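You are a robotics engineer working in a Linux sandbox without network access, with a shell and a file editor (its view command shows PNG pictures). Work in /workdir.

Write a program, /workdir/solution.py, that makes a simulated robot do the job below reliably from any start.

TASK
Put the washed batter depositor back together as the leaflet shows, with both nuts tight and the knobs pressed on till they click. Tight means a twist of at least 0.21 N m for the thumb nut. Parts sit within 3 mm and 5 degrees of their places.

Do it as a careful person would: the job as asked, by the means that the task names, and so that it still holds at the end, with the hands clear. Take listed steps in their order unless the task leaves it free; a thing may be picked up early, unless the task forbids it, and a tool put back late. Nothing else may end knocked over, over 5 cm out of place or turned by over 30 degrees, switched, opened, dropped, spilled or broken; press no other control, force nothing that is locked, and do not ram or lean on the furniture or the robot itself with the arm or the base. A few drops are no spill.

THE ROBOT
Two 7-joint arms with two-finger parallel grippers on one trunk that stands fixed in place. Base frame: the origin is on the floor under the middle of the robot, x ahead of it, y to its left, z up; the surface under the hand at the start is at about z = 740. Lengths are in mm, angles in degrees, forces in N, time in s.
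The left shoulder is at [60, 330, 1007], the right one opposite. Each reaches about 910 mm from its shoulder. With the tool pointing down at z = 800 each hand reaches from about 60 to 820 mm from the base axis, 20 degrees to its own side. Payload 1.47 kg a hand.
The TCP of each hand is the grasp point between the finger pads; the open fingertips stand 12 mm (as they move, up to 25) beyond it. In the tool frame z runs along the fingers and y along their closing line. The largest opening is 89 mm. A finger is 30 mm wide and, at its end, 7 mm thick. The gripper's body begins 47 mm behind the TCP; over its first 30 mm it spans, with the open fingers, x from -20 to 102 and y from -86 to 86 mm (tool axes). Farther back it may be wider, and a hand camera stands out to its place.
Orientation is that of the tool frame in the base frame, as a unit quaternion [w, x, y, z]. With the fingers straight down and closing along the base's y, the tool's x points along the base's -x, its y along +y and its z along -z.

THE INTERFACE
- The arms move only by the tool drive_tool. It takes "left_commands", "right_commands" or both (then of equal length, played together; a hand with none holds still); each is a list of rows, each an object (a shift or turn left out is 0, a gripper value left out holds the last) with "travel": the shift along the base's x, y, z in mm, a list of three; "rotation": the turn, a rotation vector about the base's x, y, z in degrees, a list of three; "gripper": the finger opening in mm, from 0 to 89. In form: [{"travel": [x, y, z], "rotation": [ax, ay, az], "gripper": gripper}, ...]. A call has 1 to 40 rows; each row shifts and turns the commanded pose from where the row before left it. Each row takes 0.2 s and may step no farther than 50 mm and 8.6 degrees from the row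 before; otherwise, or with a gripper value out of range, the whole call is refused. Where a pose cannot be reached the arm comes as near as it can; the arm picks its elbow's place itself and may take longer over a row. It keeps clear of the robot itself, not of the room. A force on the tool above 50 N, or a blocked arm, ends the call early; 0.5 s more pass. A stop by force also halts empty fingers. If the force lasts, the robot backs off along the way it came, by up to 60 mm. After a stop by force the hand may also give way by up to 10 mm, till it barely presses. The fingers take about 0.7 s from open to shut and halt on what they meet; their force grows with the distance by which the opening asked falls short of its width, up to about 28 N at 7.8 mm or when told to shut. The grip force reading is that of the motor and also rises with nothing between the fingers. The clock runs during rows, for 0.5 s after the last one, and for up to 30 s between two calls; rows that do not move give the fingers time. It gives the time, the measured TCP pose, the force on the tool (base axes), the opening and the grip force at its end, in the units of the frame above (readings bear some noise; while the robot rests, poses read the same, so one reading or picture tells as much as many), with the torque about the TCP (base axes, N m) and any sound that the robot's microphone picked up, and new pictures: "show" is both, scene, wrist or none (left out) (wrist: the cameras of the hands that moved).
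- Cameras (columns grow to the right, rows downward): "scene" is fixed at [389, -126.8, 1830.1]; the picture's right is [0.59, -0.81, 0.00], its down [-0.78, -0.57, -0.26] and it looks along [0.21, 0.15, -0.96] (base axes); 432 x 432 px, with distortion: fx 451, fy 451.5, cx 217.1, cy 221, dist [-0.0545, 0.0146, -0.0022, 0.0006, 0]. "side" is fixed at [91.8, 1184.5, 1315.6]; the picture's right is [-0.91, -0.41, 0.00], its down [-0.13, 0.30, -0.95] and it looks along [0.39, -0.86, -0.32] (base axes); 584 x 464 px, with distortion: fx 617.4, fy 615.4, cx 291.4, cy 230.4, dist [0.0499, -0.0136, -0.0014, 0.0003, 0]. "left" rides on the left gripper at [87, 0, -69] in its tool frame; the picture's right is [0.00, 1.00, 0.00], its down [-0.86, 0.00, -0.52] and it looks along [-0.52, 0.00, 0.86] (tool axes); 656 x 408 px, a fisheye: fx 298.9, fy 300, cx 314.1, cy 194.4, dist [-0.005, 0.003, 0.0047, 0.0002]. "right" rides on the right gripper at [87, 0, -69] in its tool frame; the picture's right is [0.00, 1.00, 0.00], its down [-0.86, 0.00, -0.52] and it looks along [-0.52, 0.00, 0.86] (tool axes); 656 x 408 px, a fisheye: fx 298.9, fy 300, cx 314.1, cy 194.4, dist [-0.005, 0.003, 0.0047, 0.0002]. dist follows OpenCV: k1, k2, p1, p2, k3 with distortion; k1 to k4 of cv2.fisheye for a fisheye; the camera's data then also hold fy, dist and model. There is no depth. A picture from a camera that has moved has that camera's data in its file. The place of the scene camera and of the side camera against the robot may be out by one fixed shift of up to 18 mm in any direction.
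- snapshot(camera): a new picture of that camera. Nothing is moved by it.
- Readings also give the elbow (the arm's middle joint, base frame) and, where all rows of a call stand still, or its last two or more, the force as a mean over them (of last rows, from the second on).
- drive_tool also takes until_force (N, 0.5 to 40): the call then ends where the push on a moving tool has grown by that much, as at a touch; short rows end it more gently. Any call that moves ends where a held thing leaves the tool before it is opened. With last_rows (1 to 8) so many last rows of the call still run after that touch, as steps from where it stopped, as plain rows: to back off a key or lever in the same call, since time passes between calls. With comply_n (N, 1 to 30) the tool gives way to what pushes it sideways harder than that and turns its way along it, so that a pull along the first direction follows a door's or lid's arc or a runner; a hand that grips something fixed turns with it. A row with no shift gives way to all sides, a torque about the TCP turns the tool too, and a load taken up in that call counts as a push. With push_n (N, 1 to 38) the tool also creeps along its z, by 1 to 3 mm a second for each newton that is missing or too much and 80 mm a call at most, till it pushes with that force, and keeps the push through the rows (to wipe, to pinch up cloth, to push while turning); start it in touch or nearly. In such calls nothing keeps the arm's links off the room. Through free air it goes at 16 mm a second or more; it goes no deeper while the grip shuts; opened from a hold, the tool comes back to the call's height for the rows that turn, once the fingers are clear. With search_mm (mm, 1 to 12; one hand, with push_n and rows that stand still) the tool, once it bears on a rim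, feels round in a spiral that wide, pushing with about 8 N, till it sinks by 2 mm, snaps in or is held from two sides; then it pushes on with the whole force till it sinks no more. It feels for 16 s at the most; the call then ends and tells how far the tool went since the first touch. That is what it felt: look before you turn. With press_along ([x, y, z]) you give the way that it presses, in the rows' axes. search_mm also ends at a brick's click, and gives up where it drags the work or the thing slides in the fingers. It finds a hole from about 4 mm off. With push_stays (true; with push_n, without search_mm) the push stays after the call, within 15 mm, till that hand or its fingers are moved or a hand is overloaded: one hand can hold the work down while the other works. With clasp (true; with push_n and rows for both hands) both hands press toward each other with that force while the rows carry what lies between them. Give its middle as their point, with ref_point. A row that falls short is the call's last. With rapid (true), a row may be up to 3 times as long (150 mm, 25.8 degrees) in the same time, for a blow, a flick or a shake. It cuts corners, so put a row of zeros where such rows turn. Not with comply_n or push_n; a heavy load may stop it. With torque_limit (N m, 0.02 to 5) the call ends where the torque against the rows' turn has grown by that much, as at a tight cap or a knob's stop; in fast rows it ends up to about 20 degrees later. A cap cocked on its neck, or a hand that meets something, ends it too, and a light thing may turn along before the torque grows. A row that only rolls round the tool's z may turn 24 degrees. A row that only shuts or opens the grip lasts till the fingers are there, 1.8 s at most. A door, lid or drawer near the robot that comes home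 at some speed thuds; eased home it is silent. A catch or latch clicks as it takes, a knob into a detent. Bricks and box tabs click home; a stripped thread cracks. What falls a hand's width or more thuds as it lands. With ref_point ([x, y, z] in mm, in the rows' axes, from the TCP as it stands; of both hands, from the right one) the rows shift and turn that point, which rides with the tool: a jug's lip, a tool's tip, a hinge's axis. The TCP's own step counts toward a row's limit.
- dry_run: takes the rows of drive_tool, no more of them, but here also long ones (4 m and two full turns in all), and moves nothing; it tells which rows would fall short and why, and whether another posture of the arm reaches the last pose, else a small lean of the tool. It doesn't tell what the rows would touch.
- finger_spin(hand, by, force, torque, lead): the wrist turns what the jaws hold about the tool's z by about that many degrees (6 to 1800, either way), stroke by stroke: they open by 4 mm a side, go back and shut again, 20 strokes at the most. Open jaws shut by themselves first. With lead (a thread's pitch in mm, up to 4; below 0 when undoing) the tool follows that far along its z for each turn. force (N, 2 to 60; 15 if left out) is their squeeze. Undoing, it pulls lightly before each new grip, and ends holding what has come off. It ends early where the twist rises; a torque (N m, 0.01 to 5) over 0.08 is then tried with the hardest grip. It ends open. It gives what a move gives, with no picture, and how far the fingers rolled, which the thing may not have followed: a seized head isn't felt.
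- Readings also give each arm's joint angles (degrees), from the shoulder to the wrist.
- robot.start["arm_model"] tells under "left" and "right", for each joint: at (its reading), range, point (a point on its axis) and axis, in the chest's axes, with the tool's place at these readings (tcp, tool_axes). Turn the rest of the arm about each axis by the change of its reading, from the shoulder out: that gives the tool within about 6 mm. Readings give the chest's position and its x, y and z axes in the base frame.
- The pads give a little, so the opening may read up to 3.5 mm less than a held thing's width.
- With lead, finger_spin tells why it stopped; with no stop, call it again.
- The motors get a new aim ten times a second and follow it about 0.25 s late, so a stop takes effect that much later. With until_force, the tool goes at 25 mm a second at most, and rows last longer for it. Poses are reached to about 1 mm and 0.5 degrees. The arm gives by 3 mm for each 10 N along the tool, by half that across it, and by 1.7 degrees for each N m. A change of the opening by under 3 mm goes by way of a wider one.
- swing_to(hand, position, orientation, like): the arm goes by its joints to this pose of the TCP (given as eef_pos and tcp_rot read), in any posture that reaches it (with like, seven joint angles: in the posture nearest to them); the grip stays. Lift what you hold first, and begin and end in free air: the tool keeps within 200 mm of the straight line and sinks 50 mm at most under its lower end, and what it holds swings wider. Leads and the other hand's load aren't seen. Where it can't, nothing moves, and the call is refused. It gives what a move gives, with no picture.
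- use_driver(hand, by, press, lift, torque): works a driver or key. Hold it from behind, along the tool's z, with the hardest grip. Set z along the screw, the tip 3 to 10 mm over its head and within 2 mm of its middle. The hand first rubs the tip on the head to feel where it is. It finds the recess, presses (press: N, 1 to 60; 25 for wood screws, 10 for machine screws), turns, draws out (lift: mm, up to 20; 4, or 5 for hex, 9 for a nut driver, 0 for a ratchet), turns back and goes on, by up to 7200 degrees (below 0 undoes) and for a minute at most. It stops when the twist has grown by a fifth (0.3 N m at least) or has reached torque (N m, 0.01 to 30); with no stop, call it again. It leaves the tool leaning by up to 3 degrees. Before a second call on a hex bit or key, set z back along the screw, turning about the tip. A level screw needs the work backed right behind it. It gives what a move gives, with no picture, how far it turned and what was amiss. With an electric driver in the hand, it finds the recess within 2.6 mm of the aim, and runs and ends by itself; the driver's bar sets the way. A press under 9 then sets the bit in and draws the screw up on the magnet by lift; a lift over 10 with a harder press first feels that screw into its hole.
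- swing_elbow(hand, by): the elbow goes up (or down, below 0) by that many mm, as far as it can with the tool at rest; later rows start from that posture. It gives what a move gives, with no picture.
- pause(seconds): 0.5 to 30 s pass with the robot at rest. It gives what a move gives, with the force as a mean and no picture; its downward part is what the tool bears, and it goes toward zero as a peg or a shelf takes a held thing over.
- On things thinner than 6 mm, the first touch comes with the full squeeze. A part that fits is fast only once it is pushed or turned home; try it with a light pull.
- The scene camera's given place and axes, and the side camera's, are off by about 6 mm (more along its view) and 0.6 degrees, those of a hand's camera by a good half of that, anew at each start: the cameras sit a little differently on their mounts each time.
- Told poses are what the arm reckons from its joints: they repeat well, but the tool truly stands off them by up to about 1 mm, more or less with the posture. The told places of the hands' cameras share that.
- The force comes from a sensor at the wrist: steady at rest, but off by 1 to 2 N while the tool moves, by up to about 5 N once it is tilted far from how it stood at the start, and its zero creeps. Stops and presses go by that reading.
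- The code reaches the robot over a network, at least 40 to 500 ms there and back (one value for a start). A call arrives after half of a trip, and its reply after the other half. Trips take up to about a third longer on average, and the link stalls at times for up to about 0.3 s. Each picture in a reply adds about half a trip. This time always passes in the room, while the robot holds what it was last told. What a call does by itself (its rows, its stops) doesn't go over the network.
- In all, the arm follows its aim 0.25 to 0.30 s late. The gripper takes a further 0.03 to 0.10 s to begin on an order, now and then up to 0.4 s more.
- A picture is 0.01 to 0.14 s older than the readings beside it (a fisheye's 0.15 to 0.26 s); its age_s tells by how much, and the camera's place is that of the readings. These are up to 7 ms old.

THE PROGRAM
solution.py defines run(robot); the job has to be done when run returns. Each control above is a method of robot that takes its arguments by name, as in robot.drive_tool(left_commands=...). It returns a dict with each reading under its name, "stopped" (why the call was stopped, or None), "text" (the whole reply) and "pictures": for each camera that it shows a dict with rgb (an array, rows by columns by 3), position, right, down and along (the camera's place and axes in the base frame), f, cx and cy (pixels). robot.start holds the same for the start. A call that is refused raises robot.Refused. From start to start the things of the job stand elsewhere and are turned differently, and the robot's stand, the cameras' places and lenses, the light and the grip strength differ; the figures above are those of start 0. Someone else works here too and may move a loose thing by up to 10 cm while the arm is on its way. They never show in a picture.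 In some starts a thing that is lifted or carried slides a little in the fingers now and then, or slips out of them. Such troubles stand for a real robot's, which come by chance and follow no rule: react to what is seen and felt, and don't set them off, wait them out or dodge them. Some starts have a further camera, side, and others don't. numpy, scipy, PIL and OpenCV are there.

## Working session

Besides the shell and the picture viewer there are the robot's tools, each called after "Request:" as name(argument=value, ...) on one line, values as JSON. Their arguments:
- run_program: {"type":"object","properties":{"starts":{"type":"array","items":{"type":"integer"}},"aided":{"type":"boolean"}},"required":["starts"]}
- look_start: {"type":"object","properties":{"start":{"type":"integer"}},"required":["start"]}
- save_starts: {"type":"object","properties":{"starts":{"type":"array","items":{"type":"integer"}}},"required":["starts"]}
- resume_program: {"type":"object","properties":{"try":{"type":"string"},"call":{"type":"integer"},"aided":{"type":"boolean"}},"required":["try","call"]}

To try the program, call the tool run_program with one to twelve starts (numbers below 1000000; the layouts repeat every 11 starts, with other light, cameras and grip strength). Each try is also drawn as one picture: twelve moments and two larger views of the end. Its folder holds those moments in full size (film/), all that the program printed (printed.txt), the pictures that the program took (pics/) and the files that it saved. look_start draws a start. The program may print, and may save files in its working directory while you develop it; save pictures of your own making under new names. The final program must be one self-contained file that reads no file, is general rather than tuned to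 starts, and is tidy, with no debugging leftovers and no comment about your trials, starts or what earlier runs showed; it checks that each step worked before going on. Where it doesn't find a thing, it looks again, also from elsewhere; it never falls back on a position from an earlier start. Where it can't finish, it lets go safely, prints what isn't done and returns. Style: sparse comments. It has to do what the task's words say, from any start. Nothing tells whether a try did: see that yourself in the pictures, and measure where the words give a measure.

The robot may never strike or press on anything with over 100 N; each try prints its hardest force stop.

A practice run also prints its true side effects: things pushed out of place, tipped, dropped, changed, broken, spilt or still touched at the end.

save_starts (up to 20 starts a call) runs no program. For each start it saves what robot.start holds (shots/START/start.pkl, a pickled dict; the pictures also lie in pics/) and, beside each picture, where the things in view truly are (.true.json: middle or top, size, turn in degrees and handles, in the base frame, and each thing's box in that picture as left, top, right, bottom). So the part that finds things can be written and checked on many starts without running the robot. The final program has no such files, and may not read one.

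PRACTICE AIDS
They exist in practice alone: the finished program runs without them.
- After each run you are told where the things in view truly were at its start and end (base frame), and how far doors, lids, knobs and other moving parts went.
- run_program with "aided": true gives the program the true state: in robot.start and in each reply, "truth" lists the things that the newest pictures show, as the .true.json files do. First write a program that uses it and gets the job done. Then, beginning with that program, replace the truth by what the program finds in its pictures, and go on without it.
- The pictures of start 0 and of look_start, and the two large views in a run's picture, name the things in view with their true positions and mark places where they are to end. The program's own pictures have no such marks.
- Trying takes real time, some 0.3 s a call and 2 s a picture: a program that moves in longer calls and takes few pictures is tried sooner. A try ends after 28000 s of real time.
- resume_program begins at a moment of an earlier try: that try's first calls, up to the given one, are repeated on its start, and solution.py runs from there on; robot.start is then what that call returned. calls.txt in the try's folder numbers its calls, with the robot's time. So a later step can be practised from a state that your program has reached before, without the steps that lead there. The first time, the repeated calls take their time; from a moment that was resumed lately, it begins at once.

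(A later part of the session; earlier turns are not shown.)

```bash
cd /workdir; cat src/d_room.py
```

```text
# ---------------------------------------------------------------- the room

CORNER, CELL, CELLS = np.array([120.0, -860.0]), 2.0, (520, 860)


def disc(diameter):
    return cv2.getStructuringElement(cv2.MORPH_ELLIPSE, (2 * int(diameter / 2) + 1,) * 2)


def cell_of(points):
    ij = np.rint((np.asarray(points)[..., :2] - CORNER) / CELL).astype(int)
    return np.clip(ij[..., 0], 0, CELLS[0] - 1), np.clip(ij[..., 1], 0, CELLS[1] - 1)


def footprint(points):
    return cv2.convexHull(np.int32(np.column_stack(cell_of(points)[::-1])))


def under(points, grow):
    """The cells under these points and round them."""
    mask = cv2.fillConvexPoly(np.zeros(CELLS, np.uint8), footprint(points), 1)
    return cv2.dilate(mask, disc(2 * grow / CELL)) > 0


def zone_round(point, reach):
    return point[0] - reach, point[0] + reach, point[1] - reach, point[1] + reach


def postures(kind, step):
    """The leans and bearings in which a part may lie, upright first."""
    return [(lean, bearing) for lean in (0,) + SPECS[kind].leans for bearing in range(0, 360, step if lean % 180 else 360)]


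class Part:
    def __init__(self, kind, T, score=0.0, slot=None):
        self.kind, self.shape, self.spec = kind, SHAPES[kind], SPECS[kind]
        self.T, self.score, self.slot = T, score, slot
        self.misses, self.relays, self.tried = 0, 0, ()

    @property
    def at(self):
        return apply(self.T, self.shape.middle)

    @property
    def points(self):
        return apply(self.T, self.shape.all_points)

    @property
    def fallen(self):
        return self.kind not in FLAT and lean_of(self.T) > 25

    @property
    def form(self):
        """The shape by which its pose is measured."""
        return ALL_ROUND.get(self.kind, self.shape) if self.fallen else self.shape.face

    @property
    def moves(self):
        """The ways in which its pose on the table is open."""
        if self.kind in FLAT:
            return SLIDE_AND_TURN
        if not 25 < lean_of(self.T) < 155:
            return SLIDE
        return np.vstack([SLIDE_AND_TURN, np.r_[0, 0, 0, unit(np.cross(UP, self.T[:3, 2]))]])

    def examine(self, views):
        """Tries every way in which it may lie, for a part whose colour shows much the same in all. Gives the best and its match."""
        fits, ray = [], self.at - views[0].eye
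        for lean, bearing in postures(self.kind, 30):
            rest = self.shape.resting(self.points[:, 2].min(), lean, bearing)
            at = self.at + ray * (apply(rest, self.shape.middle) - self.at)[2] / ray[2]
            T, match = fit(ALL_ROUND[self.kind], pose(at * [1, 1, 0]) @ rest, views, SLIDE_AND_TURN if lean % 180 else SLIDE, stiff=0.05)
            fits.append((T, match - 0.1 * (lean > 0) * views[0].pixel(at)))
        return max(fits, key=lambda f: f[1])

    def gone(self, view):
        """Whether the view plainly shows the mat where the part should be."""
        size = view.pixel(self.at)
        if size > 0.06 * self.shape.radius + 0.8 or not view.shows(self.at[None])[0]:
            return False
        points, normals = self.shape.outline(self.T, view.eye, 40)
        probes = points - (2.0 if self.kind == 'barrel' else 3.0) * normals
        return view.has('mat', probes).mean() > 0.62 and view.has(self.shape.colour, probes).mean() < 0.2

    def succeed(self, others):
        """Takes over what was learnt under earlier entries for the same thing."""
        for other in filter(self.clashes, others):
            self.misses, self.relays = max(self.misses, other.misses), max(self.relays, other.relays)
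            self.tried = max(self.tried, other.tried, key=len)

    def distance(self, other):
        return np.linalg.norm((self.at - other.at)[:2])

    def clashes(self, other):
        room = 0.72 * (min(self.shape.radius, 40) + min(other.shape.radius, 40))
        return self.shape.colour == other.shape.colour and self.distance(other) < room

    def like(self, other):
        return self.kind == other.kind and (self.kind in FASTENERS or self.T[:3, 2] @ other.T[:3, 2] > 0.7)


class Room:
    """What stands on the table. Space is free where the mat has been seen through it."""
    LEVELS = np.array([3.0, 18.0, 33.0, 48.0])

    def __init__(self, frame):
        xs, ys = (CORNER[i] + 0.5 * CELL + np.arange(0, CELLS[i], 2) * CELL for i in (0, 1))
        self.voxels = np.stack(np.meshgrid(xs, ys, TABLE + self.LEVELS, indexing='ij'), -1).astype(np.float32)
        self.mat, self.seen = np.zeros((2,) + self.voxels.shape[:3], np.int16)
        self.frame, self.parts, self.toppled = frame, [], {'nozzle'}
        self.rails = np.zeros(CELLS, bool)

    def carve(self, view):
        uv = view.project(self.voxels)
        shown = sample(view.clear, uv) > 0
        self.seen += shown
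        self.mat += shown & (sample(view.maps['mat'], uv) > 150)

    def vacate(self, part):
        if part.kind not in FLAT and part.points[:, 2].min() < TABLE + 4:
            self.mat[(under(part.points, 3) & ~self.beyond)[::2, ::2]] += 2

    def pin_fixtures(self):
        """Keeps what stands on the mat for good from being worn away by its reflections in later views."""
        free = self.beyond | self.rails | under(apply(self.frame, FRAME_TOPS[0]), 50)
        for part in self.loose():
            free |= under(part.points, 12)
        core = cv2.morphologyEx(np.uint8(self.fixture & ~free), cv2.MORPH_OPEN, disc(16))
        core = cv2.erode(core, disc(3))[::2, ::2, None] & (self.seen > 3) & (self.LEVELS < 40)
        self.mat[core > 0] = -10000

    def chart(self):
        """Works out the heights of the fixtures and of what lies beyond the mat."""
        solid = np.uint8((self.mat < 2) & ((self.mat < 1) | (self.seen > 3))).repeat(2, 0).repeat(2, 1)
        foot = cv2.morphologyEx(solid[..., 0], cv2.MORPH_OPEN, disc(20))
        labels = cv2.connectedComponents(foot)[1]
        self.beyond = (labels > 0) & np.isin(labels, np.r_[labels[0], labels[-1], labels[:, 0], labels[:, -1]])
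        self.fixture = foot > 0
        inside = np.nonzero((~self.beyond[70:330]).mean(0) > 0.5)[0]
        self.sides = CORNER[1] + CELL * inside[[0, -1]]
        beyond = np.uint8(self.beyond)
        near = cv2.dilate(beyond, np.ones((71, 71), np.uint8)) > 0
        low = np.float32((solid * (self.LEVELS + 12)).max(2) * (~near | (solid[..., 0] > 0)))
        for part in self.loose():
            if part.kind not in FLAT and part.score > 1.25 and part.points[:, 2].min() < TABLE + 4:
                low[under(part.points, 3)] = 0
        low[self.rails] = np.minimum(low[self.rails], REST_TOP)
        low[under(apply(self.frame, FRAME_TOPS[0]), 12)] = 0
        low = cv2.morphologyEx(cv2.morphologyEx(low, cv2.MORPH_CLOSE, disc(3)), cv2.MORPH_OPEN, disc(5))
        broad = cv2.dilate(cv2.morphologyEx(beyond, cv2.MORPH_OPEN, np.ones((91, 91), np.uint8)), disc(25)) > 0
        leaning = np.minimum(12 + 2.1 * CELL * cv2.distanceTransform(beyond, cv2.DIST_L2, 5), 280)
        self.ground = np.where(self.beyond, np.where(broad, leaning, 240), low)
        self.ground[:, :inside[0]] = self.ground[:, inside[-1]:] = 330
        self.ground[:70] = 0

    def tops(self, parts):
        tops = np.full(CELLS, TABLE, np.float32)
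        solids = [apply(self.frame, solid) for solid in FRAME_EDGES.solids] + [apply(p.T, solid) for p in parts for solid in p.shape.bulk]
        for points in sorted(solids, key=lambda points: points[:, 2].max()):
            cv2.fillConvexPoly(tops, footprint(points), points[:, 2].max())
        return tops

    def heights(self, without=None, parts=None):
        """The height of the top of things over each cell, leaving out one part and what it lies on."""
        ground, tops = np.float32(self.ground + TABLE), self.tops([p for p in parts or self.parts if p is not without])
        if without and without.slot is None:
            near, foot = under(without.points, 45) & ~self.beyond, without.points[:, 2].min()
            ground[near & (self.rails | ~self.fixture) if without.kind in FLAT else under(without.points, 8) & ~self.fixture] = TABLE
            if foot > TABLE + 5:
                tops[near & (tops < foot + 3) & (tops > foot - 5)] = foot - 5
                if self.ground[cell_of(without.at)]:
                    ground[near] = np.minimum(ground[near], foot - 5)
        return np.maximum(ground, tops)

    def suited(self, view, kind):
        """For a white part, the view without the pale things that it would not stand out against."""
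        if SHAPES[kind].colour != 'white':
            return view
        if view.plain is None:
            tops = np.where(self.beyond, 1, (self.ground - 10) * self.fixture) + TABLE
            tops = np.maximum(tops, self.tops([p for p in self.parts if p.kind in FLAT or p.slot is not None]))
            rays, pale = view.rays(), False
            rays = rays / np.maximum(-rays[..., 2:], 0.05)
            for z in np.arange(TABLE + 0.5, min(tops.max(), view.eye[2]), 6):
                pale = pale | (tops[cell_of(view.eye + rays * (view.eye[2] - z))] > z)
            view.plain = copy(view)
            view.plain.clear = view.clear * cv2.resize(cv2.erode(np.uint8(~pale), disc(3)), view.clear.shape[::-1])
        return view.plain

    def hidden(self, point, eye):
        """Whether the depositor stands between the eye and a point."""
        top = max([SHELF] + [p.spec.seat + p.shape.height for p in self.parts if p.slot is not None])
        line = apply(np.linalg.inv(self.frame), np.linspace(point, eye, 80))
        within = (abs(line[:, 0]) < 31) & (abs(line[:, 1]) < 139) & (line[:, 2] < top + 3)
        return within.any() and not (within[0] and line[0, 2] > SHELF)

    def loose(self, kind=None):
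        return [p for p in self.parts if p.slot is None and kind in (None, p.kind)]

    def open_slots(self, kind):
        return [s for s in SPECS[kind].slots if not any(p.kind == kind and p.slot == s for p in self.parts)]

    def missing(self, kind):
        return len(self.open_slots(kind)) > sum(p.misses < 2 for p in self.loose(kind))

    def spot(self, view, kind, level, zone, aloft=False):
        """The round parts of a kind that the view shows on the mat, or aloft on something at this level."""
        shape, rests = SHAPES[kind], postures(kind, 15)[:None if kind in self.toppled else 1]

        def possible(at):
            barred = self.fixture if shape.colour == 'white' else self.beyond
            return aloft or not (barred[cell_of(at)] or self.hidden(at, view.eye))

        view = view if aloft else self.suited(view, kind)
        hits = [(score, T) for lean, bearing in rests
                for score, T in search(view, shape, shape.resting(level, lean, bearing), zone, 0.42 if lean else 0.5)
                if possible(apply(T, shape.middle))]
        tried = []
        for score, T in sorted(hits, key=lambda hit: -hit[0]):
            part = Part(kind, T)
            if sum(part.clashes(p) and part.like(p) for p in tried) < 3:
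                part.T, match = fit(shape, T, [view], part.moves, stiff=0.1 if part.fallen else 0.02)
                if kind == 'barrel' and part.fallen:
                    part.T, glass = fit(part.form, part.T, [view], SLIDE_AND_TURN, (2, 1), 0.1)
                    body = apply(part.T, block((-7, 0, 7), (-7, 0, 7), (10, 18, 26)))
                    match = 0.5 * match + 0.8 * glass + 0.3 * (view.shows(body) - view.has('mat', body)).mean()
                part.score = score + match - 0.1 * view.pixel(part.at) - 0.12 * part.fallen
                tried.append(part)
        return [part for part in tried if part.score > 1.1]

    def weigh(self, part, views):
        """Refines a find with the nearest views that show it, and rates it by how well they all agree."""
        views = [view for view in views if view.shows(part.points[::9]).mean() > 0.8 and not self.hidden(part.at, view.eye)]
        views = [self.suited(view, part.kind) for view in sorted(views, key=lambda view: view.pixel(part.at))[:4]]
        if views and part.kind in FASTENERS and part.kind in self.toppled:
            part.T, match = part.examine(views[:2])
            part.score = 0.5 * part.score + match + 0.2
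        elif len(views) > 1:
            part.T, match = fit(part.form if part.fallen else part.shape, part.T, views, part.moves, (5, 2.5, 1), 0.1)
            part.score = 0.5 * part.score + match

    def merge(self, found, views):
        """Takes in what was found, and drops what the views show not to be there."""
        for part in self.loose():
            if any(view.pixel(part.at) < 1.2 and view.shows(part.at[None])[0] for view in views):
                part.score = min(part.score, 1.3)
        fresh, kept = [], []
        for part in sorted(found, key=lambda p: -p.score):
            if sum(part.clashes(p) and part.like(p) for p in fresh) < 3:
                self.weigh(part, views)
                fresh.append(part)
        for part in sorted(self.loose() + fresh, key=lambda p: -p.score):
            rival = next((p for p in kept if p.clashes(part)), None)
            if rival:
                rival.succeed([part])
            elif not any(part.gone(view) for view in views):
                if part.score > 1.25 or sum(p.kind == part.kind for p in kept) < len(self.open_slots(part.kind)):
                    kept.append(part)
        self.parts = [p for p in self.parts if p.slot is not None] + kept

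    def notice(self, views, zone=ZONE):
        """Brings the list of loose round parts up to date from views that show the same state."""
        level, kinds = self.frame[2, 3], [k for k in SPECS if k not in FLAT and self.open_slots(k)]
        self.merge([p for view in views for kind in kinds for p in self.spot(view, kind, level, zone)], views)
        kinds = [k for k in kinds if self.missing(k) and k not in self.toppled]
        if kinds:
            self.toppled.update(kinds)
            self.merge([p for view in views for kind in kinds for p in self.spot(view, kind, level, zone)], views)
        self.chart()

    def in_slot(self, kind, seat, views):
        """The pose of the part that the views show at a seat or not far above it, or None."""
        shape, moves, found = IN_PLACE.get(kind, SHAPES[kind].face), np.eye(6)[:3] * [[0.3], [0.3], [1]], []
        for height in np.arange(0, min(SPECS[kind].entry, 30) + 5, 4):
            T, match = fit(shape, raised(seat, height), views, moves, (3, 1.5, 0.7), stiff=1.0)
            colour = max(view.has(SHAPES[kind].colour, apply(T, BARE[kind])).mean() for view in views)
            found.append((match + 0.3 * colour - 0.004 * height, match, colour, T))
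        _, match, colour, T = max(found, key=lambda f: f[0])
        log('  in slot', kind, (T - seat)[:3, 3], match, colour)
        return T if match > 0.45 and colour > 0.42 and np.linalg.norm((T - seat)[:2, 3]) < 3 else None

    def notice_seated(self, kind, views):
        """Seeks parts that have fallen into their places, or nearly so."""
        for slot in self.open_slots(kind):
            seat = self.frame @ pose((0, slot, SPECS[kind].seat))
            T = self.in_slot(kind, seat, views)
            if T is not None:
                home = abs((T - seat)[2, 3]) < 2.5 and kind not in FASTENERS
                part = Part(kind, seat, slot=slot) if home else Part(kind, T, 2.0)
                part.succeed(self.loose(kind))
                self.parts = [p for p in self.parts if p.kind != kind or not p.clashes(part)] + [part]

    def notice_aloft(self, kind, view):
        """Seeks round parts that have fallen onto the depositor or onto something else."""
        fitted, found = [p for p in self.parts if p.slot is not None], []
        tops = np.maximum(self.tops(fitted + [p for p in self.loose() if p.kind in FLAT]), TABLE + self.ground * self.fixture * ~self.beyond)
        near = under(circle(240, 0, *view.eye[:2]), 0) & (tops > TABLE + 10)
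        for level in np.unique(np.rint(tops[near] / 3) * 3):
            top = cv2.morphologyEx(np.uint8(near & (abs(tops - level) < 2)), cv2.MORPH_OPEN, disc(5))
            if top.any():
                spread, cells = cv2.dilate(top, disc(8)), np.argwhere(top) * CELL + CORNER
                zone = np.column_stack([cells.min(0) - 20, cells.max(0) + 20]).ravel()
                found += [part for part in self.spot(view, kind, np.median(tops[top > 0]), zone, True)
                          if spread[cell_of(part.at)] and part.score > 1.38 and not any(part.clashes(p) and part.like(p) for p in fitted)]
        self.merge(found, [view])

    def notice_flat(self, kind, views):
        """Seeks the plate or the bar: on its rest, or if it has fallen at any height and askew."""
        shape, found, astray = SHAPES[kind], [], kind in self.toppled
        barred = self.beyond | (under(apply(self.frame, FRAME_TOPS[1]), 0) & (not astray))
        moves, reaches = (np.eye(6), (8, 6, 4, 2, 1)) if astray else (SLIDE_AND_TURN, (4, 2, 1))
        for view in views[-1:] if astray else views:
            for level in np.arange(0, shape.height + SPECS[kind].seat + 30, REST_TOP) if astray else [REST_TOP]:
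                for T in search_flat(view, shape, self.frame[2, 3] + level, lambda points: barred[cell_of(points)]):
                    T, match = fit(shape.face, T, [view], moves, (6, 3, 1.5, 1), 0.1 if astray else 0.02)
                    inside = apply(T, BARE[kind])
                    inside = inside[view.shows(inside)]
                    if len(inside) > 8 and view.has('mat', inside).mean() < 0.2 and not barred[cell_of(T[:3, 3])]:
                        shade = sample(view.image, view.project(inside))[:, 0]
                        if ((shade < 0.62) == (kind == 'bar')).mean() > 0.8:
                            found.append(Part(kind, T, match - shade.std() / shade.mean()))
        found = sorted(found, key=lambda p: -p.score)[:8]
        for part in found:
            near = sorted(views, key=lambda view: view.pixel(part.at) - view.shows(part.points).mean())[:3]
            part.T, match = fit(shape.face, part.T, near, moves, reaches)
            part.score = (part.score + match) / 2
        log('flat', [(round(p.score, 2), p.at, turn_of(p.T[:3, :3]).round(1)) for p in sorted(found, key=lambda p: -p.score)[:4]])
        best = max(found, key=lambda p: p.score, default=None)
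        if best and best.score > (0.6 if astray else 0.5):
            best.score += 1
            best.succeed(self.loose(kind))
            best.relays = max(best.relays, int(astray))
            self.parts = [p for p in self.parts if p.kind != kind or not p.clashes(best) and p.misses] + [best]
            if not astray:
                self.rails |= under(best.points, 20)
            self.chart()
```

```bash
cd /workdir; cat src/e_plan.py src/f_job.py
```

```text
# ---------------------------------------------------------------- planning

# tool: its pose in the part's frame; lean: that of the part when it is set down; price: of setting it down;
# askew: whether the pads meet the part anyhow
Grip = namedtuple('Grip', 'width tool lean price askew', defaults=(False,))
Plan = namedtuple('Plan', 'cost arm part grip pick opening place slot avoid', defaults=(None, None, None))
BEARINGS = np.array([pose(turn=spin(UP * a)) for a in np.arange(-180.0, 180.0, 7.5)])
HALF_TURN = BEARINGS[0]
LIFT = 95.0


def hand_points(opening, step=3.5):
    fingers, body = gripper_boxes(opening)
    return (np.vstack([skin(box, step if i % 4 < 2 else 2 * step) for i, box in enumerate(fingers)]),
            np.vstack([skin(box, 3.2 * step) for box in body]))


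def sunk(heights, tools, points):
    """For each tool pose, how deep the points lie under the tops of things."""
    world = points @ tools[:, :3, :3].transpose(0, 2, 1) + tools[:, None, :3, 3]
    return (heights[cell_of(world)] - world[..., 2]).max(1)


def grown(heights, by):
    return cv2.dilate(heights, disc(2 * by / CELL))


def strain(arm, tools, rise):
    """Rates tool poses, and the same poses higher up, for the arm's reach and the room for its elbow."""
    cost, psi = np.zeros(len(tools)), np.degrees(np.arctan2(tools[:, 0, 1], -tools[:, 1, 1]))
    for T in (tools, raised(tools, rise)):
        far, bearing, wrist, elbow = arm.reaches(T)
        roll = abs(wrap(psi - bearing))
        bend = np.degrees(np.arccos((unit(wrist - elbow) * T[:, :3, 2]).sum(1)))
        cost += np.maximum(far - 615, 0) / 25 + np.maximum(far - 636, 0) / 4 + np.maximum(roll - 110, 0) / 50 + np.maximum(30 - bend, 0) / 20
        cost[(far > REACH) | (far < 290) | (roll > 152)] = np.inf
        cost[np.maximum(arm.sign * elbow[:, 1], arm.sign * wrist[:, 1]) > arm.elbow_limit + 25] = np.inf
        for point in (T[:, :3, 3], wrist):
            cost[np.linalg.norm((point - arm.other.rest[:3, 3])[:, :2], axis=1) < 240] = np.inf
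    return cost


class Space:
    """Rates tool poses for how crowded the hand would be and how hard the arm would find them."""

    def __init__(self, heights, margin=0.0):
        heights = heights + np.float32(margin * (heights > TABLE + 1))
        self.maps = [grown(heights, by) for by in (0, 2, 4, 8, 14)]
        self.wide = cv2.dilate(heights, np.ones((51, 51), np.uint8))

    def rate(self, arm, tools, opening, rise):
        cost = strain(arm, tools, rise)
        _, _, wrist, elbow = arm.reaches(tools)
        for point in (wrist, 0.7 * wrist + 0.3 * elbow):
            cost[self.wide[cell_of(point)] > point[:, 2] - 65] = np.inf
        fingers, body = hand_points(opening) if np.isfinite(cost).any() else (None, None)
        for points, lower, prices in ((fingers, 0, (100, 6, 2, 0.6, 0.2)), (body, 5, (100, 100, 20, 3, 0.6))):
            close = np.nonzero(cost < 100)[0]
            for heights, price in list(zip(self.maps, prices))[::-1]:
                close = close[sunk(heights, tools[close], points) > -lower] if len(close) else close
                cost[close] += price
        return cost

    def blind(self, tools, target):
        """Whether something stands between the camera and the target as the hand comes down."""
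        eyes = (raised(tools, 30) @ CAMERA_MOUNT)[:, :3, 3]
        line = target + (eyes[:, None] - target) * np.linspace(0.15, 0.9, 16)[:, None]
        return (self.maps[2][cell_of(line)] > line[..., 2]).any(1)


def grips(part, level):
    """The grips worth trying on a part as it lies, each with its tool poses and a price for the tool's tilt."""
    kind, spec, lean = part.kind, part.spec, lean_of(part.T)
    if not part.fallen:
        at = apply(part.T, UP * spec.grip)
        stances = part.T @ BEARINGS[[0, 24]] if kind in FLAT else pose(at - UP * spec.grip) @ BEARINGS
        astray, price = kind in FLAT and part.relays + part.misses > 0, 30 if kind in FLAT else 16 if kind == 'nozzle' else 7
        for tilt in range(-12, 43, 6):
            tool = hold(kind, spec.width, spec.grip, tilt, [(tilt, spec.grip - spec.floor), (tilt, 4 if astray else max(at[2] - level, 4))])
            for along in () if tool is None else np.arange(-3, 4) * part.shape.radius / 4.7 if astray else [0]:
                shifted = pose((0, along, 0)) @ tool
                yield Grip(spec.width, shifted, 0, price), stances @ shifted, abs(tilt) / 15 + (tilt < 0) + (along / 30) ** 2
        return
    width, height = FALLEN_GRIPS[kind]
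    at, axis = apply(part.T, UP * height), part.T[:3, 2]
    if lean > 155:
        lies = [(180, pose(at + UP * height, spin([0, 180, 0])) @ BEARINGS)]
        targets = [(90, 20), (104, 23)]
    else:
        T = pose(part.T[:3, 3], spin(UP * np.degrees(np.arctan2(axis[1], axis[0]))) @ spin([0, lean, 0]))
        lies = [(lean, T[None]), (-lean, (T @ HALF_TURN)[None])]
        targets = [(0, 16 if kind == 'nozzle' else 7), (lean, 26)] + [(9, 10), (17, 14)] * (kind != 'nozzle')
    body = hand_points(width, 8)[1]
    for before, stances in lies:
        for tilt in range(-30, 61, 6):
            for after, price in [(sign * a, price) for a, price in targets for sign in ((1, -1) if a else (1,))]:
                own, rest = tilt + before, part.shape.resting(0, after)
                then, room = wrap(own - after), apply(rest, UP * height)[2] - spec.floor * (kind == 'nozzle' and not after)
                tool = hold(kind, width, height, own, [(tilt, at[2] - level), (then, room)]) if -50 < then < 81 else None
                if tool is not None and apply(rest @ tool, body)[:, 2].min() > 7:
                    awkward = sum(max(t - 40, 0) / 12 + max(-t, 0) / 14 for t in (tilt, then))
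                    yield Grip(width, tool, after, price), stances @ tool, awkward


def catches(part, level):
    """Grips from any side that merely get hold of a lying part, to bring it out of a tight spot."""
    lean, axis = lean_of(part.T), part.T[:3, 2]
    bearing = np.degrees(np.arctan2(axis[1], axis[0]))
    T = pose(part.T[:3, 3], spin(UP * bearing) @ spin([0, lean, 0]))
    surface = apply(T, np.vstack([np.linspace(solid[:40], solid[-40:], 12).reshape(-1, 3) for solid in part.shape.bulk]))
    swept = np.vstack([surface - UP * by for by in (0, 10, 20, 30)])
    for height, depth in CATCHES[part.kind]:
        at = apply(T, UP * height)
        for turn in range(0, 360, 15) if depth > 0 else (90, 270):
            for tilt in range(-32, 57, 8):
                R, side = tool_axes(bearing + turn, tilt), -np.sign(tilt) * 7 * (depth > 0)
                tip = at + R @ [-side, 0, depth]
                tip[2] = max(tip[2], level + 1.5 + 15.3 * abs(R[2, 0]))
                local = (swept - tip) @ R
                across = local[(abs(local[:, 0]) < 17) & (local[:, 2] < 0.5), 1]
                if len(across) and np.ptp(across) < 78:
                    width, askew = np.ptp(across), abs(np.sin(np.radians(2 * turn)))
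                    tool = pose(tip + R @ [0, (across.min() + across.max()) / 2, -fingertip(min(width, part.spec.width))], R)
                    yield Grip(width, np.linalg.inv(T) @ tool, lean, 22, True), tool[None], 6 * askew + abs(tilt) / 20


def seat_of(arm, kind, slot):
    return arm.frame @ pose((0, slot, SPECS[kind].seat))


def placing(space, arm, kind, grip, T, fitting):
    """The cheapest tool pose that sets a part down as in the pose T, however turned."""
    spec, at = SPECS[kind], T[:3, 3] * [1, 1, 0]
    tools = (T @ BEARINGS[[0, 24]] if kind in FLAT else pose(at) @ BEARINGS @ pose(-at) @ T) @ grip.tool
    low = raised(tools, spec.entry if fitting and kind == 'ring' else 0.5)
    cost = space.rate(arm, low, grip.width + 7, spec.entry + 4 if fitting else 30)
    if fitting and kind == 'nut':
        cost += abs(wrap(np.degrees(np.arctan2(tools[:, 0, 1], -tools[:, 1, 1])) - arm.reaches(tools)[1] - 100)) / 10
    return cost.min(), tools[cost.argmin()]


def picks(space, arms, part, ways):
    """Plans, as yet without a place, for those of the grips that the hands have room for."""
    foot = part.points[:, 2].min()
    for arm in arms:
        for grip, tools, awkward in ways(part, foot if part.fallen and foot > TABLE + 5 else arm.frame[2, 3]):
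            extra = 0.3 * np.linalg.norm(tools[:, :3, :3] - arm.tool[:3, :3], axis=(1, 2)) + 3 * space.blind(tools, part.at)
            for T in part.tried:
                extra += 6 * (np.linalg.norm(tools - T, axis=1) @ [30, 30, 30, 1] < 25)
            best = (np.inf,)
            for gap, price in ((11, 0.0), (6, 0.8)):
                if best[0] > 2:
                    cost = space.rate(arm, tools, grip.width + gap, LIFT) + extra + price
                    best = min(best, (cost.min(), grip.width + gap, cost.argmin()))
            if best[0] < 60:
                yield Plan(best[0] + awkward + 0.5 * arm.parked, arm, part, grip, tools[best[2]], best[1])


def plans(heights, arms, part, slots):
    """Ways to bring a part to one of the slots, or else to a free spot that is yet to be chosen."""
    taking, setting, out = Space(heights, 4), Space(heights), []
    upright = next(grip for grip, _, awkward in grips(Part(part.kind, pose(UP * TABLE)), TABLE) if not awkward)
    later = min([placing(setting, arm, part.kind, upright, seat_of(arm, part.kind, slot), True)[0] for arm in arms for slot in slots] + [20 * len(slots)])
    options = list(picks(taking, arms, part, grips))
    if part.fallen and (part.misses > 1 or min([plan.cost + plan.grip.price for plan in options], default=99) > 30):
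        options += picks(setting, arms, part, catches)
    for plan in options:
        arm, grip, cost = plan.arm, plan.grip, plan.cost + 4 * part.misses + 5 * max(0, 1.3 - part.score)
        direct = not grip.lean and not grip.askew and (part.kind == 'nozzle' or not part.fallen)
        if direct and np.degrees(np.arccos(-grip.tool[2, 2])) < part.spec.tilt + 1:
            for slot in slots:
                price, place = placing(setting, arm, part.kind, grip, seat_of(arm, part.kind, slot), True)
                out.append(plan._replace(cost=cost + price, place=place, slot=slot))
        out.append(plan._replace(cost=cost + grip.price + later + 4 * part.relays))
    return [plan for plan in out if plan.cost < 90 + 4 * (part.misses + part.relays)]


def leftover(options, chosen, slots):
    """What it would cost to bring the other parts to the slots that the chosen plan leaves."""
    parts, slots = list({plan.part for plan in options} - {chosen.part}), [s for s in slots if s != chosen.slot]
    costs = np.full((len(parts), len(slots)), 30.0)
    for plan in options:
        for i, slot in enumerate(slots):
            if plan.part in parts and plan.slot in (slot, None):
                costs[parts.index(plan.part), i] = min(costs[parts.index(plan.part), i], plan.cost)
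    return costs[linear_sum_assignment(costs)].sum()


def detour(arm, heights, start, goal, points):
    """The corners of a way that keeps a load low and over bare mat as far as may be."""
    coarse = cv2.dilate(heights, np.ones((5, 5), np.uint8))[::5, ::5] - TABLE
    spread = np.vstack([points @ T[:3, :3].T for T in (start, goal)])
    radius, above = np.hypot(*spread[:, :2].T), spread[:, 2] - spread[:, 2].min()
    floor = np.max([cv2.dilate(coarse, disc((r + 40) / 5)) - above[radius >= r].min() for r in np.arange(0, radius.max(), 22)], 0)
    price = 1 + floor / 25 + 3 * (cv2.dilate(coarse, disc(9)) > 1)
    ends, spots = np.array([start[:2, 3], goal[:2, 3]]), block(np.arange(420, 830, 30), np.arange(-600, 661, 30), [0])[:, :2]
    far = np.linalg.norm(spots - arm.shoulder[:2], axis=1)
    usable = (far > 380) & (far < np.linalg.norm(ends - arm.shoulder[:2], axis=1).max())
    usable &= np.linalg.norm(spots - arm.other.rest[:2, 3], axis=1) > 260
    usable &= np.linalg.norm(spots[:, None] - ends, axis=2).sum(1) < np.linalg.norm(ends[1] - ends[0]) + 300
    spots = np.vstack([ends, spots[usable]])
    legs = spots - spots[:, None]
    i, j = cell_of(spots[:, None, None] + legs[:, :, None] * np.linspace(0.02, 0.98, 25)[:, None])
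    lengths = np.linalg.norm(legs, axis=2)
    cost = price[i // 5, j // 5].mean(2) * lengths + 40 * (lengths > 0)
    first, second = np.unravel_index((cost[0][:, None] + cost + cost[1]).argmin(), cost.shape)
    return spots[list(dict.fromkeys([0, first, second, 1]))]


def route(arm, heights, start, goal, points, low=False):
    """Rows from over the start to over the goal that keep the points, given in the tool frame, above everything.

    They run straight and level; or low, so that a load that slips does not fall far."""
    wide, close = grown(heights, 22), grown(heights, 6)
    corners = detour(arm, heights, start, goal, points) if low else np.array([start[:2, 3], goal[:2, 3]])
    line, gone = arm.sweep([start, goal], 10), np.r_[0, np.cumsum(np.linalg.norm(np.diff(corners, axis=0), axis=1))]
    turns = [start] + [line[int(len(line) * part / (gone[-1] + 1))] for part in gone[1:-1]] + [goal]
    keys = [pose((*corner, TABLE), T[:3, :3]) for corner, T in zip(corners, turns)]
    flat = keys[:1] + arm.sweep(keys, 20)
    apart = abs(np.arange(len(flat))[:, None] - np.arange(len(flat)))
    need = np.zeros(len(flat))
    need[[0, -1]] = (start[2, 3] - TABLE, goal[2, 3] - TABLE) if low else min(start[2, 3], goal[2, 3]) - TABLE
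    while need.max() < 480:
        need = (need - 18 * low * np.maximum(apart - 1, 0)).max(1)
        poses = np.array([arm.drawn_in(raised(T, by)) for T, by in zip(flat, need)])
        lack = sunk(wide, poses, points) + 18
        if lack.max() < 0:
            legs = np.array(arm.sweep([start, poses[0]], 20) + arm.sweep([poses[-1], goal], 20))
            if sunk(close, legs, points).max() <= max(sunk(close, np.array([start, goal]), points).max(), -5) + 2:
                return list(poses) if low else [poses[0]] + arm.sweep([poses[0], poses[-1]])
            lack[[0, -1]] = 20
        need += np.clip(lack + 3, 0, 45)
    return None


# ---------------------------------------------------------------- getting about and looking round

# held: the part's pose in the tool frame; seen: that pose as the camera made it out; width: that of the grip
Load = namedtuple('Load', 'part grip held seen width')


class Robot:
    """The two arms and what they know of the room."""

    def __init__(self, robot):
        self.robot, self.last = robot, robot.start
        self.arms = (Arm(self, 'right'), Arm(self, 'left'))
        self.room, self.views, self.load, self.busy, self.shaken = None, [], None, None, False

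    def outline(self, opening, part=None, held=None):
        points = hand_points(opening, 8)
        return np.vstack(points + (apply(held, part.shape.all_points),) if part else points)

    def travel(self, arm, goal, opening=None):
        """Takes the tool to the goal over the top of things, with the other arm out of the way."""
        if self.busy not in (None, arm):
            self.park()
        self.busy, start, step = arm, arm.tool, 25 if self.load else 40
        if np.linalg.norm((goal - start)[:2, 3]) > 8 or np.linalg.norm((goal - start)[:3, :3]) > 0.1:
            part, held = (self.load.part, self.load.held) if self.load else (None, None)
            points = self.outline(max(arm.width, opening or 0), part, held)
            poses = route(arm, self.room.heights(part), start, goal, points, low=bool(part))
            if poses is None:
                raise Trouble('no clear way')
            arm.glide(poses[0], step)
            arm.follow(poses[1:])
        if opening and opening != arm.opening:
            arm.grip(opening)
        arm.glide(goal, step)

    def park(self):
        arm = self.busy
        self.travel(arm, arm.rest)
        if np.abs(arm.reading('joint angles') - REST_JOINTS).max() > 45:
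            arm.swing_to(REST_JOINTS)
        arm.parked, self.busy = True, None

    def look(self, arm):
        view = arm.look()
        self.room.carve(view)
        return view

    def vantage(self, spot, arms=None):
        """An arm, and a pose of its tool, from which the camera looks down on a spot."""
        heights, points = grown(self.room.heights(), 26), self.outline(89)
        for back in range(40, 260, 20):
            for arm in sorted(arms or self.arms, key=lambda arm: -arm.sign * spot[1]):
                way = unit((spot - arm.shoulder) * [1, 1, 0])
                for height in (235, 290):
                    T = pose((*(spot - back * way)[:2], TABLE + height), tool_axes(np.degrees(np.arctan2(way[1], way[0])), 31))
                    if strain(arm, T[None], 0)[0] < 0.6 and sunk(heights, T[None], points)[0] < -20:
                        return arm, T
        return None, None

    def look_down(self, spot, arms=None):
        """A view of the spot from above, in a list that is empty if the hand can't get there."""
        arm, T = self.vantage(np.array([*spot[:2], TABLE]), arms)
        if arm is None:
            return []
        try:
            self.travel(arm, T, 89)
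        except Trouble:
            return []
        return [self.look(arm)]

    def seek(self, kind, near):
        """Looks over the mat, outward from a point, till enough parts of the kind are known."""
        spots = block((400, 590, 790), np.arange(self.room.sides[0] + 110, self.room.sides[1] - 50, 190), [TABLE])
        views = []
        for spot in [near] + sorted(spots, key=lambda spot: np.linalg.norm((spot - near)[:2])):
            if not self.room.missing(kind):
                return
            view = self.look_down(spot)
            views = views[-2:] + view
            self.room.notice(view)
            if view and self.room.missing(kind):
                self.room.toppled.add(kind)
                self.room.notice_seated(kind, view)
            if view and self.room.missing(kind):
                self.room.notice_flat(kind, views) if kind in FLAT else self.room.notice_aloft(kind, view[0])
            log('  seek', kind, spot[:2], [(p.at, round(lean_of(p.T)), round(p.score, 2)) for p in self.room.loose(kind)])
        for part in self.room.loose(kind):
            part.misses = 0

    def free_spots(self, near, heights):
        """Places on the mat with room round them, the roomiest and nearest to a point first."""
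        room = cv2.distanceTransform(np.uint8(heights < TABLE + 1), cv2.DIST_L2, 5) * CELL
        spots = block(np.arange(380, 640, 10.0), np.arange(-420, 421, 10.0), [0.0])
        worth = np.minimum(room[cell_of(spots)], 110) - 0.15 * np.linalg.norm(spots[:, :2] - near, axis=1)
        best = []
        for spot in spots[np.argsort(-worth)]:
            if room[cell_of(spot)] > 40 and len(best) < 30 and all(np.linalg.norm(spot - other) > 35 for other in best):
                best.append(spot)
        return best

    def find_frame(self):
        found = [fit(FRAME_EDGES, T, self.views, SLIDE_AND_TURN, (12, 8, 5, 4))
                 for view in self.views for yaw in (0, -6, 6, -12, 12, -18, 18)
                 for _, T in search(view, FRAME, FRAME.resting(TABLE + 6.9, 0, yaw), (440, 860, -400, 400), 0.45)[:3]]
        T, match = max(found, key=lambda f: f[1], default=(None, 0))
        log('frame', [(round(m, 2), T[:2, 3]) for T, m in sorted(found, key=lambda f: -f[1])[:3]])
        return T if match > 0.4 else None

    def rechart(self, frame):
        self.room = Room(frame)
        for view in self.views:
            self.room.carve(view)
        self.room.chart()
        for arm, edge in zip(self.arms, self.room.sides):
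            arm.elbow_limit = max(arm.sign * edge - 140, 335)
            arm.rest[1, 3] = arm.sign * np.clip(arm.sign * edge - 200, 270, 330)

    def notice_glass(self, views):
        """The mat shows through the barrels, so they have to be known before the hand goes down."""
        self.room.merge([part for view in views for part in self.room.spot(view, 'barrel', TABLE, ZONE)], views)

    def feel_table(self, arm):
        """Touches the mat at a free spot. Gives its height, and views of the fingers over it."""
        def over(spot, height):
            return pose(spot + UP * (TABLE + height), tool_axes(arm.reaches(pose(spot + UP * 800, tool_axes(0, 0)))[1], 0))

        tried = []
        for _ in range(6):
            space = Space(self.room.heights())
            spots = (spot for spot in self.free_spots((560, self.room.frame[1, 3] + arm.sign * 120), space.maps[0])
                     if space.rate(arm, over(spot, 27)[None], 30, 170)[0] < 0.5 and tuple(spot) not in tried)
            spot = next(spots, None)
            if spot is None:
                break
            tried.append(tuple(spot))
            self.travel(arm, over(spot, 190), 89)
            views = [self.look(arm)]
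            self.notice_glass(views)
            if Space(self.room.heights()).rate(arm, over(spot, 27)[None], 30, 170)[0] > 0.5:
                continue
            if views[0].has('mat', circle(32, TABLE, *spot[:2])).mean() < 0.7:
                continue
            for opening in (60, 30):
                arm.grip(opening)
                views.append(self.look(arm))
            touched = not arm.shift(-UP * 142, 5, until_force=4) and arm.shift(-UP * 36, 1.2, until_force=3)
            level = arm.tool[2, 3] - fingertip(arm.width)
            log('level', level)
            arm.rise(TABLE + 160 - arm.tool[2, 3], 25)
            if touched and abs(level - TABLE) < 8:
                return level, views
        raise Trouble('the table was not found')

    def set_up(self, arm):
        """Finds how the arm's camera sits, and where the frame and the table are for this arm."""
        s, (x, y) = arm.sign, self.room.frame[:2, 3]
        own = s * np.clip(s * y, -30, 400)
        for higher in (0, 25, -15):
            views = []
            for at, psi, tilt in (((x - 135, own + s * 50, 1000), -s * 150, 0), ((x - 110, own + s * 40, 985), -s * 100, 10),
                                  ((x - 45, own + s * 40, 980), -s * 45, 30), ((x - 25, own, 965), 0, 31),
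                                  ((x - 60, own + s * 20, 950), s * 80, 0)):
                self.travel(arm, pose(at + UP * higher, tool_axes(psi, tilt)), 89)
                views.append(self.look(arm))
            self.room.chart()
            others = [self.views[self.arms.index(arm)]]
            for spot in ((x + 130, y + s * 110), (x + 50, y + s * 340)):
                others += self.look_down(spot, [arm])
                self.room.chart()
            self.notice_glass(views)
            start = self.room.frame.copy()
            start[2, 3], fingers = self.feel_table(arm)
            arm.fix, arm.frame, agree = calibrate(start, views, fingers)
            log('cal', arm.fix[:3, 3], arm.frame[:3, 3], turn_of(arm.frame[:3, :3])[2], agree)
            if agree > 0.75:
                for view in others:
                    view.mount(arm.fix)
                    view.mask_hand()
                self.views += views + others[1:] + fingers[:1]
                return
        raise Trouble('the frame could not be measured')

    def survey(self):
        self.views = [View(self.last['pictures'][arm.side], arm.width) for arm in self.arms]
        frame = self.find_frame()
        for arm in self.arms:
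            if frame is None:
                arm.glide(pose(arm.tool[:3, 3] + [110, 0, 0], tool_axes(180, -20)))
                self.views.append(arm.look())
                frame = self.find_frame()
        if frame is None:
            raise Trouble('the frame was not found')
        self.rechart(frame)
        self.busy = self.arms[1]
        for arm in self.arms:
            self.set_up(arm)
        self.rechart(self.arms[0].frame)
        self.room.notice(self.views)
        for kind in FLAT:
            self.room.notice_flat(kind, self.views)
        self.room.pin_fixtures()
```

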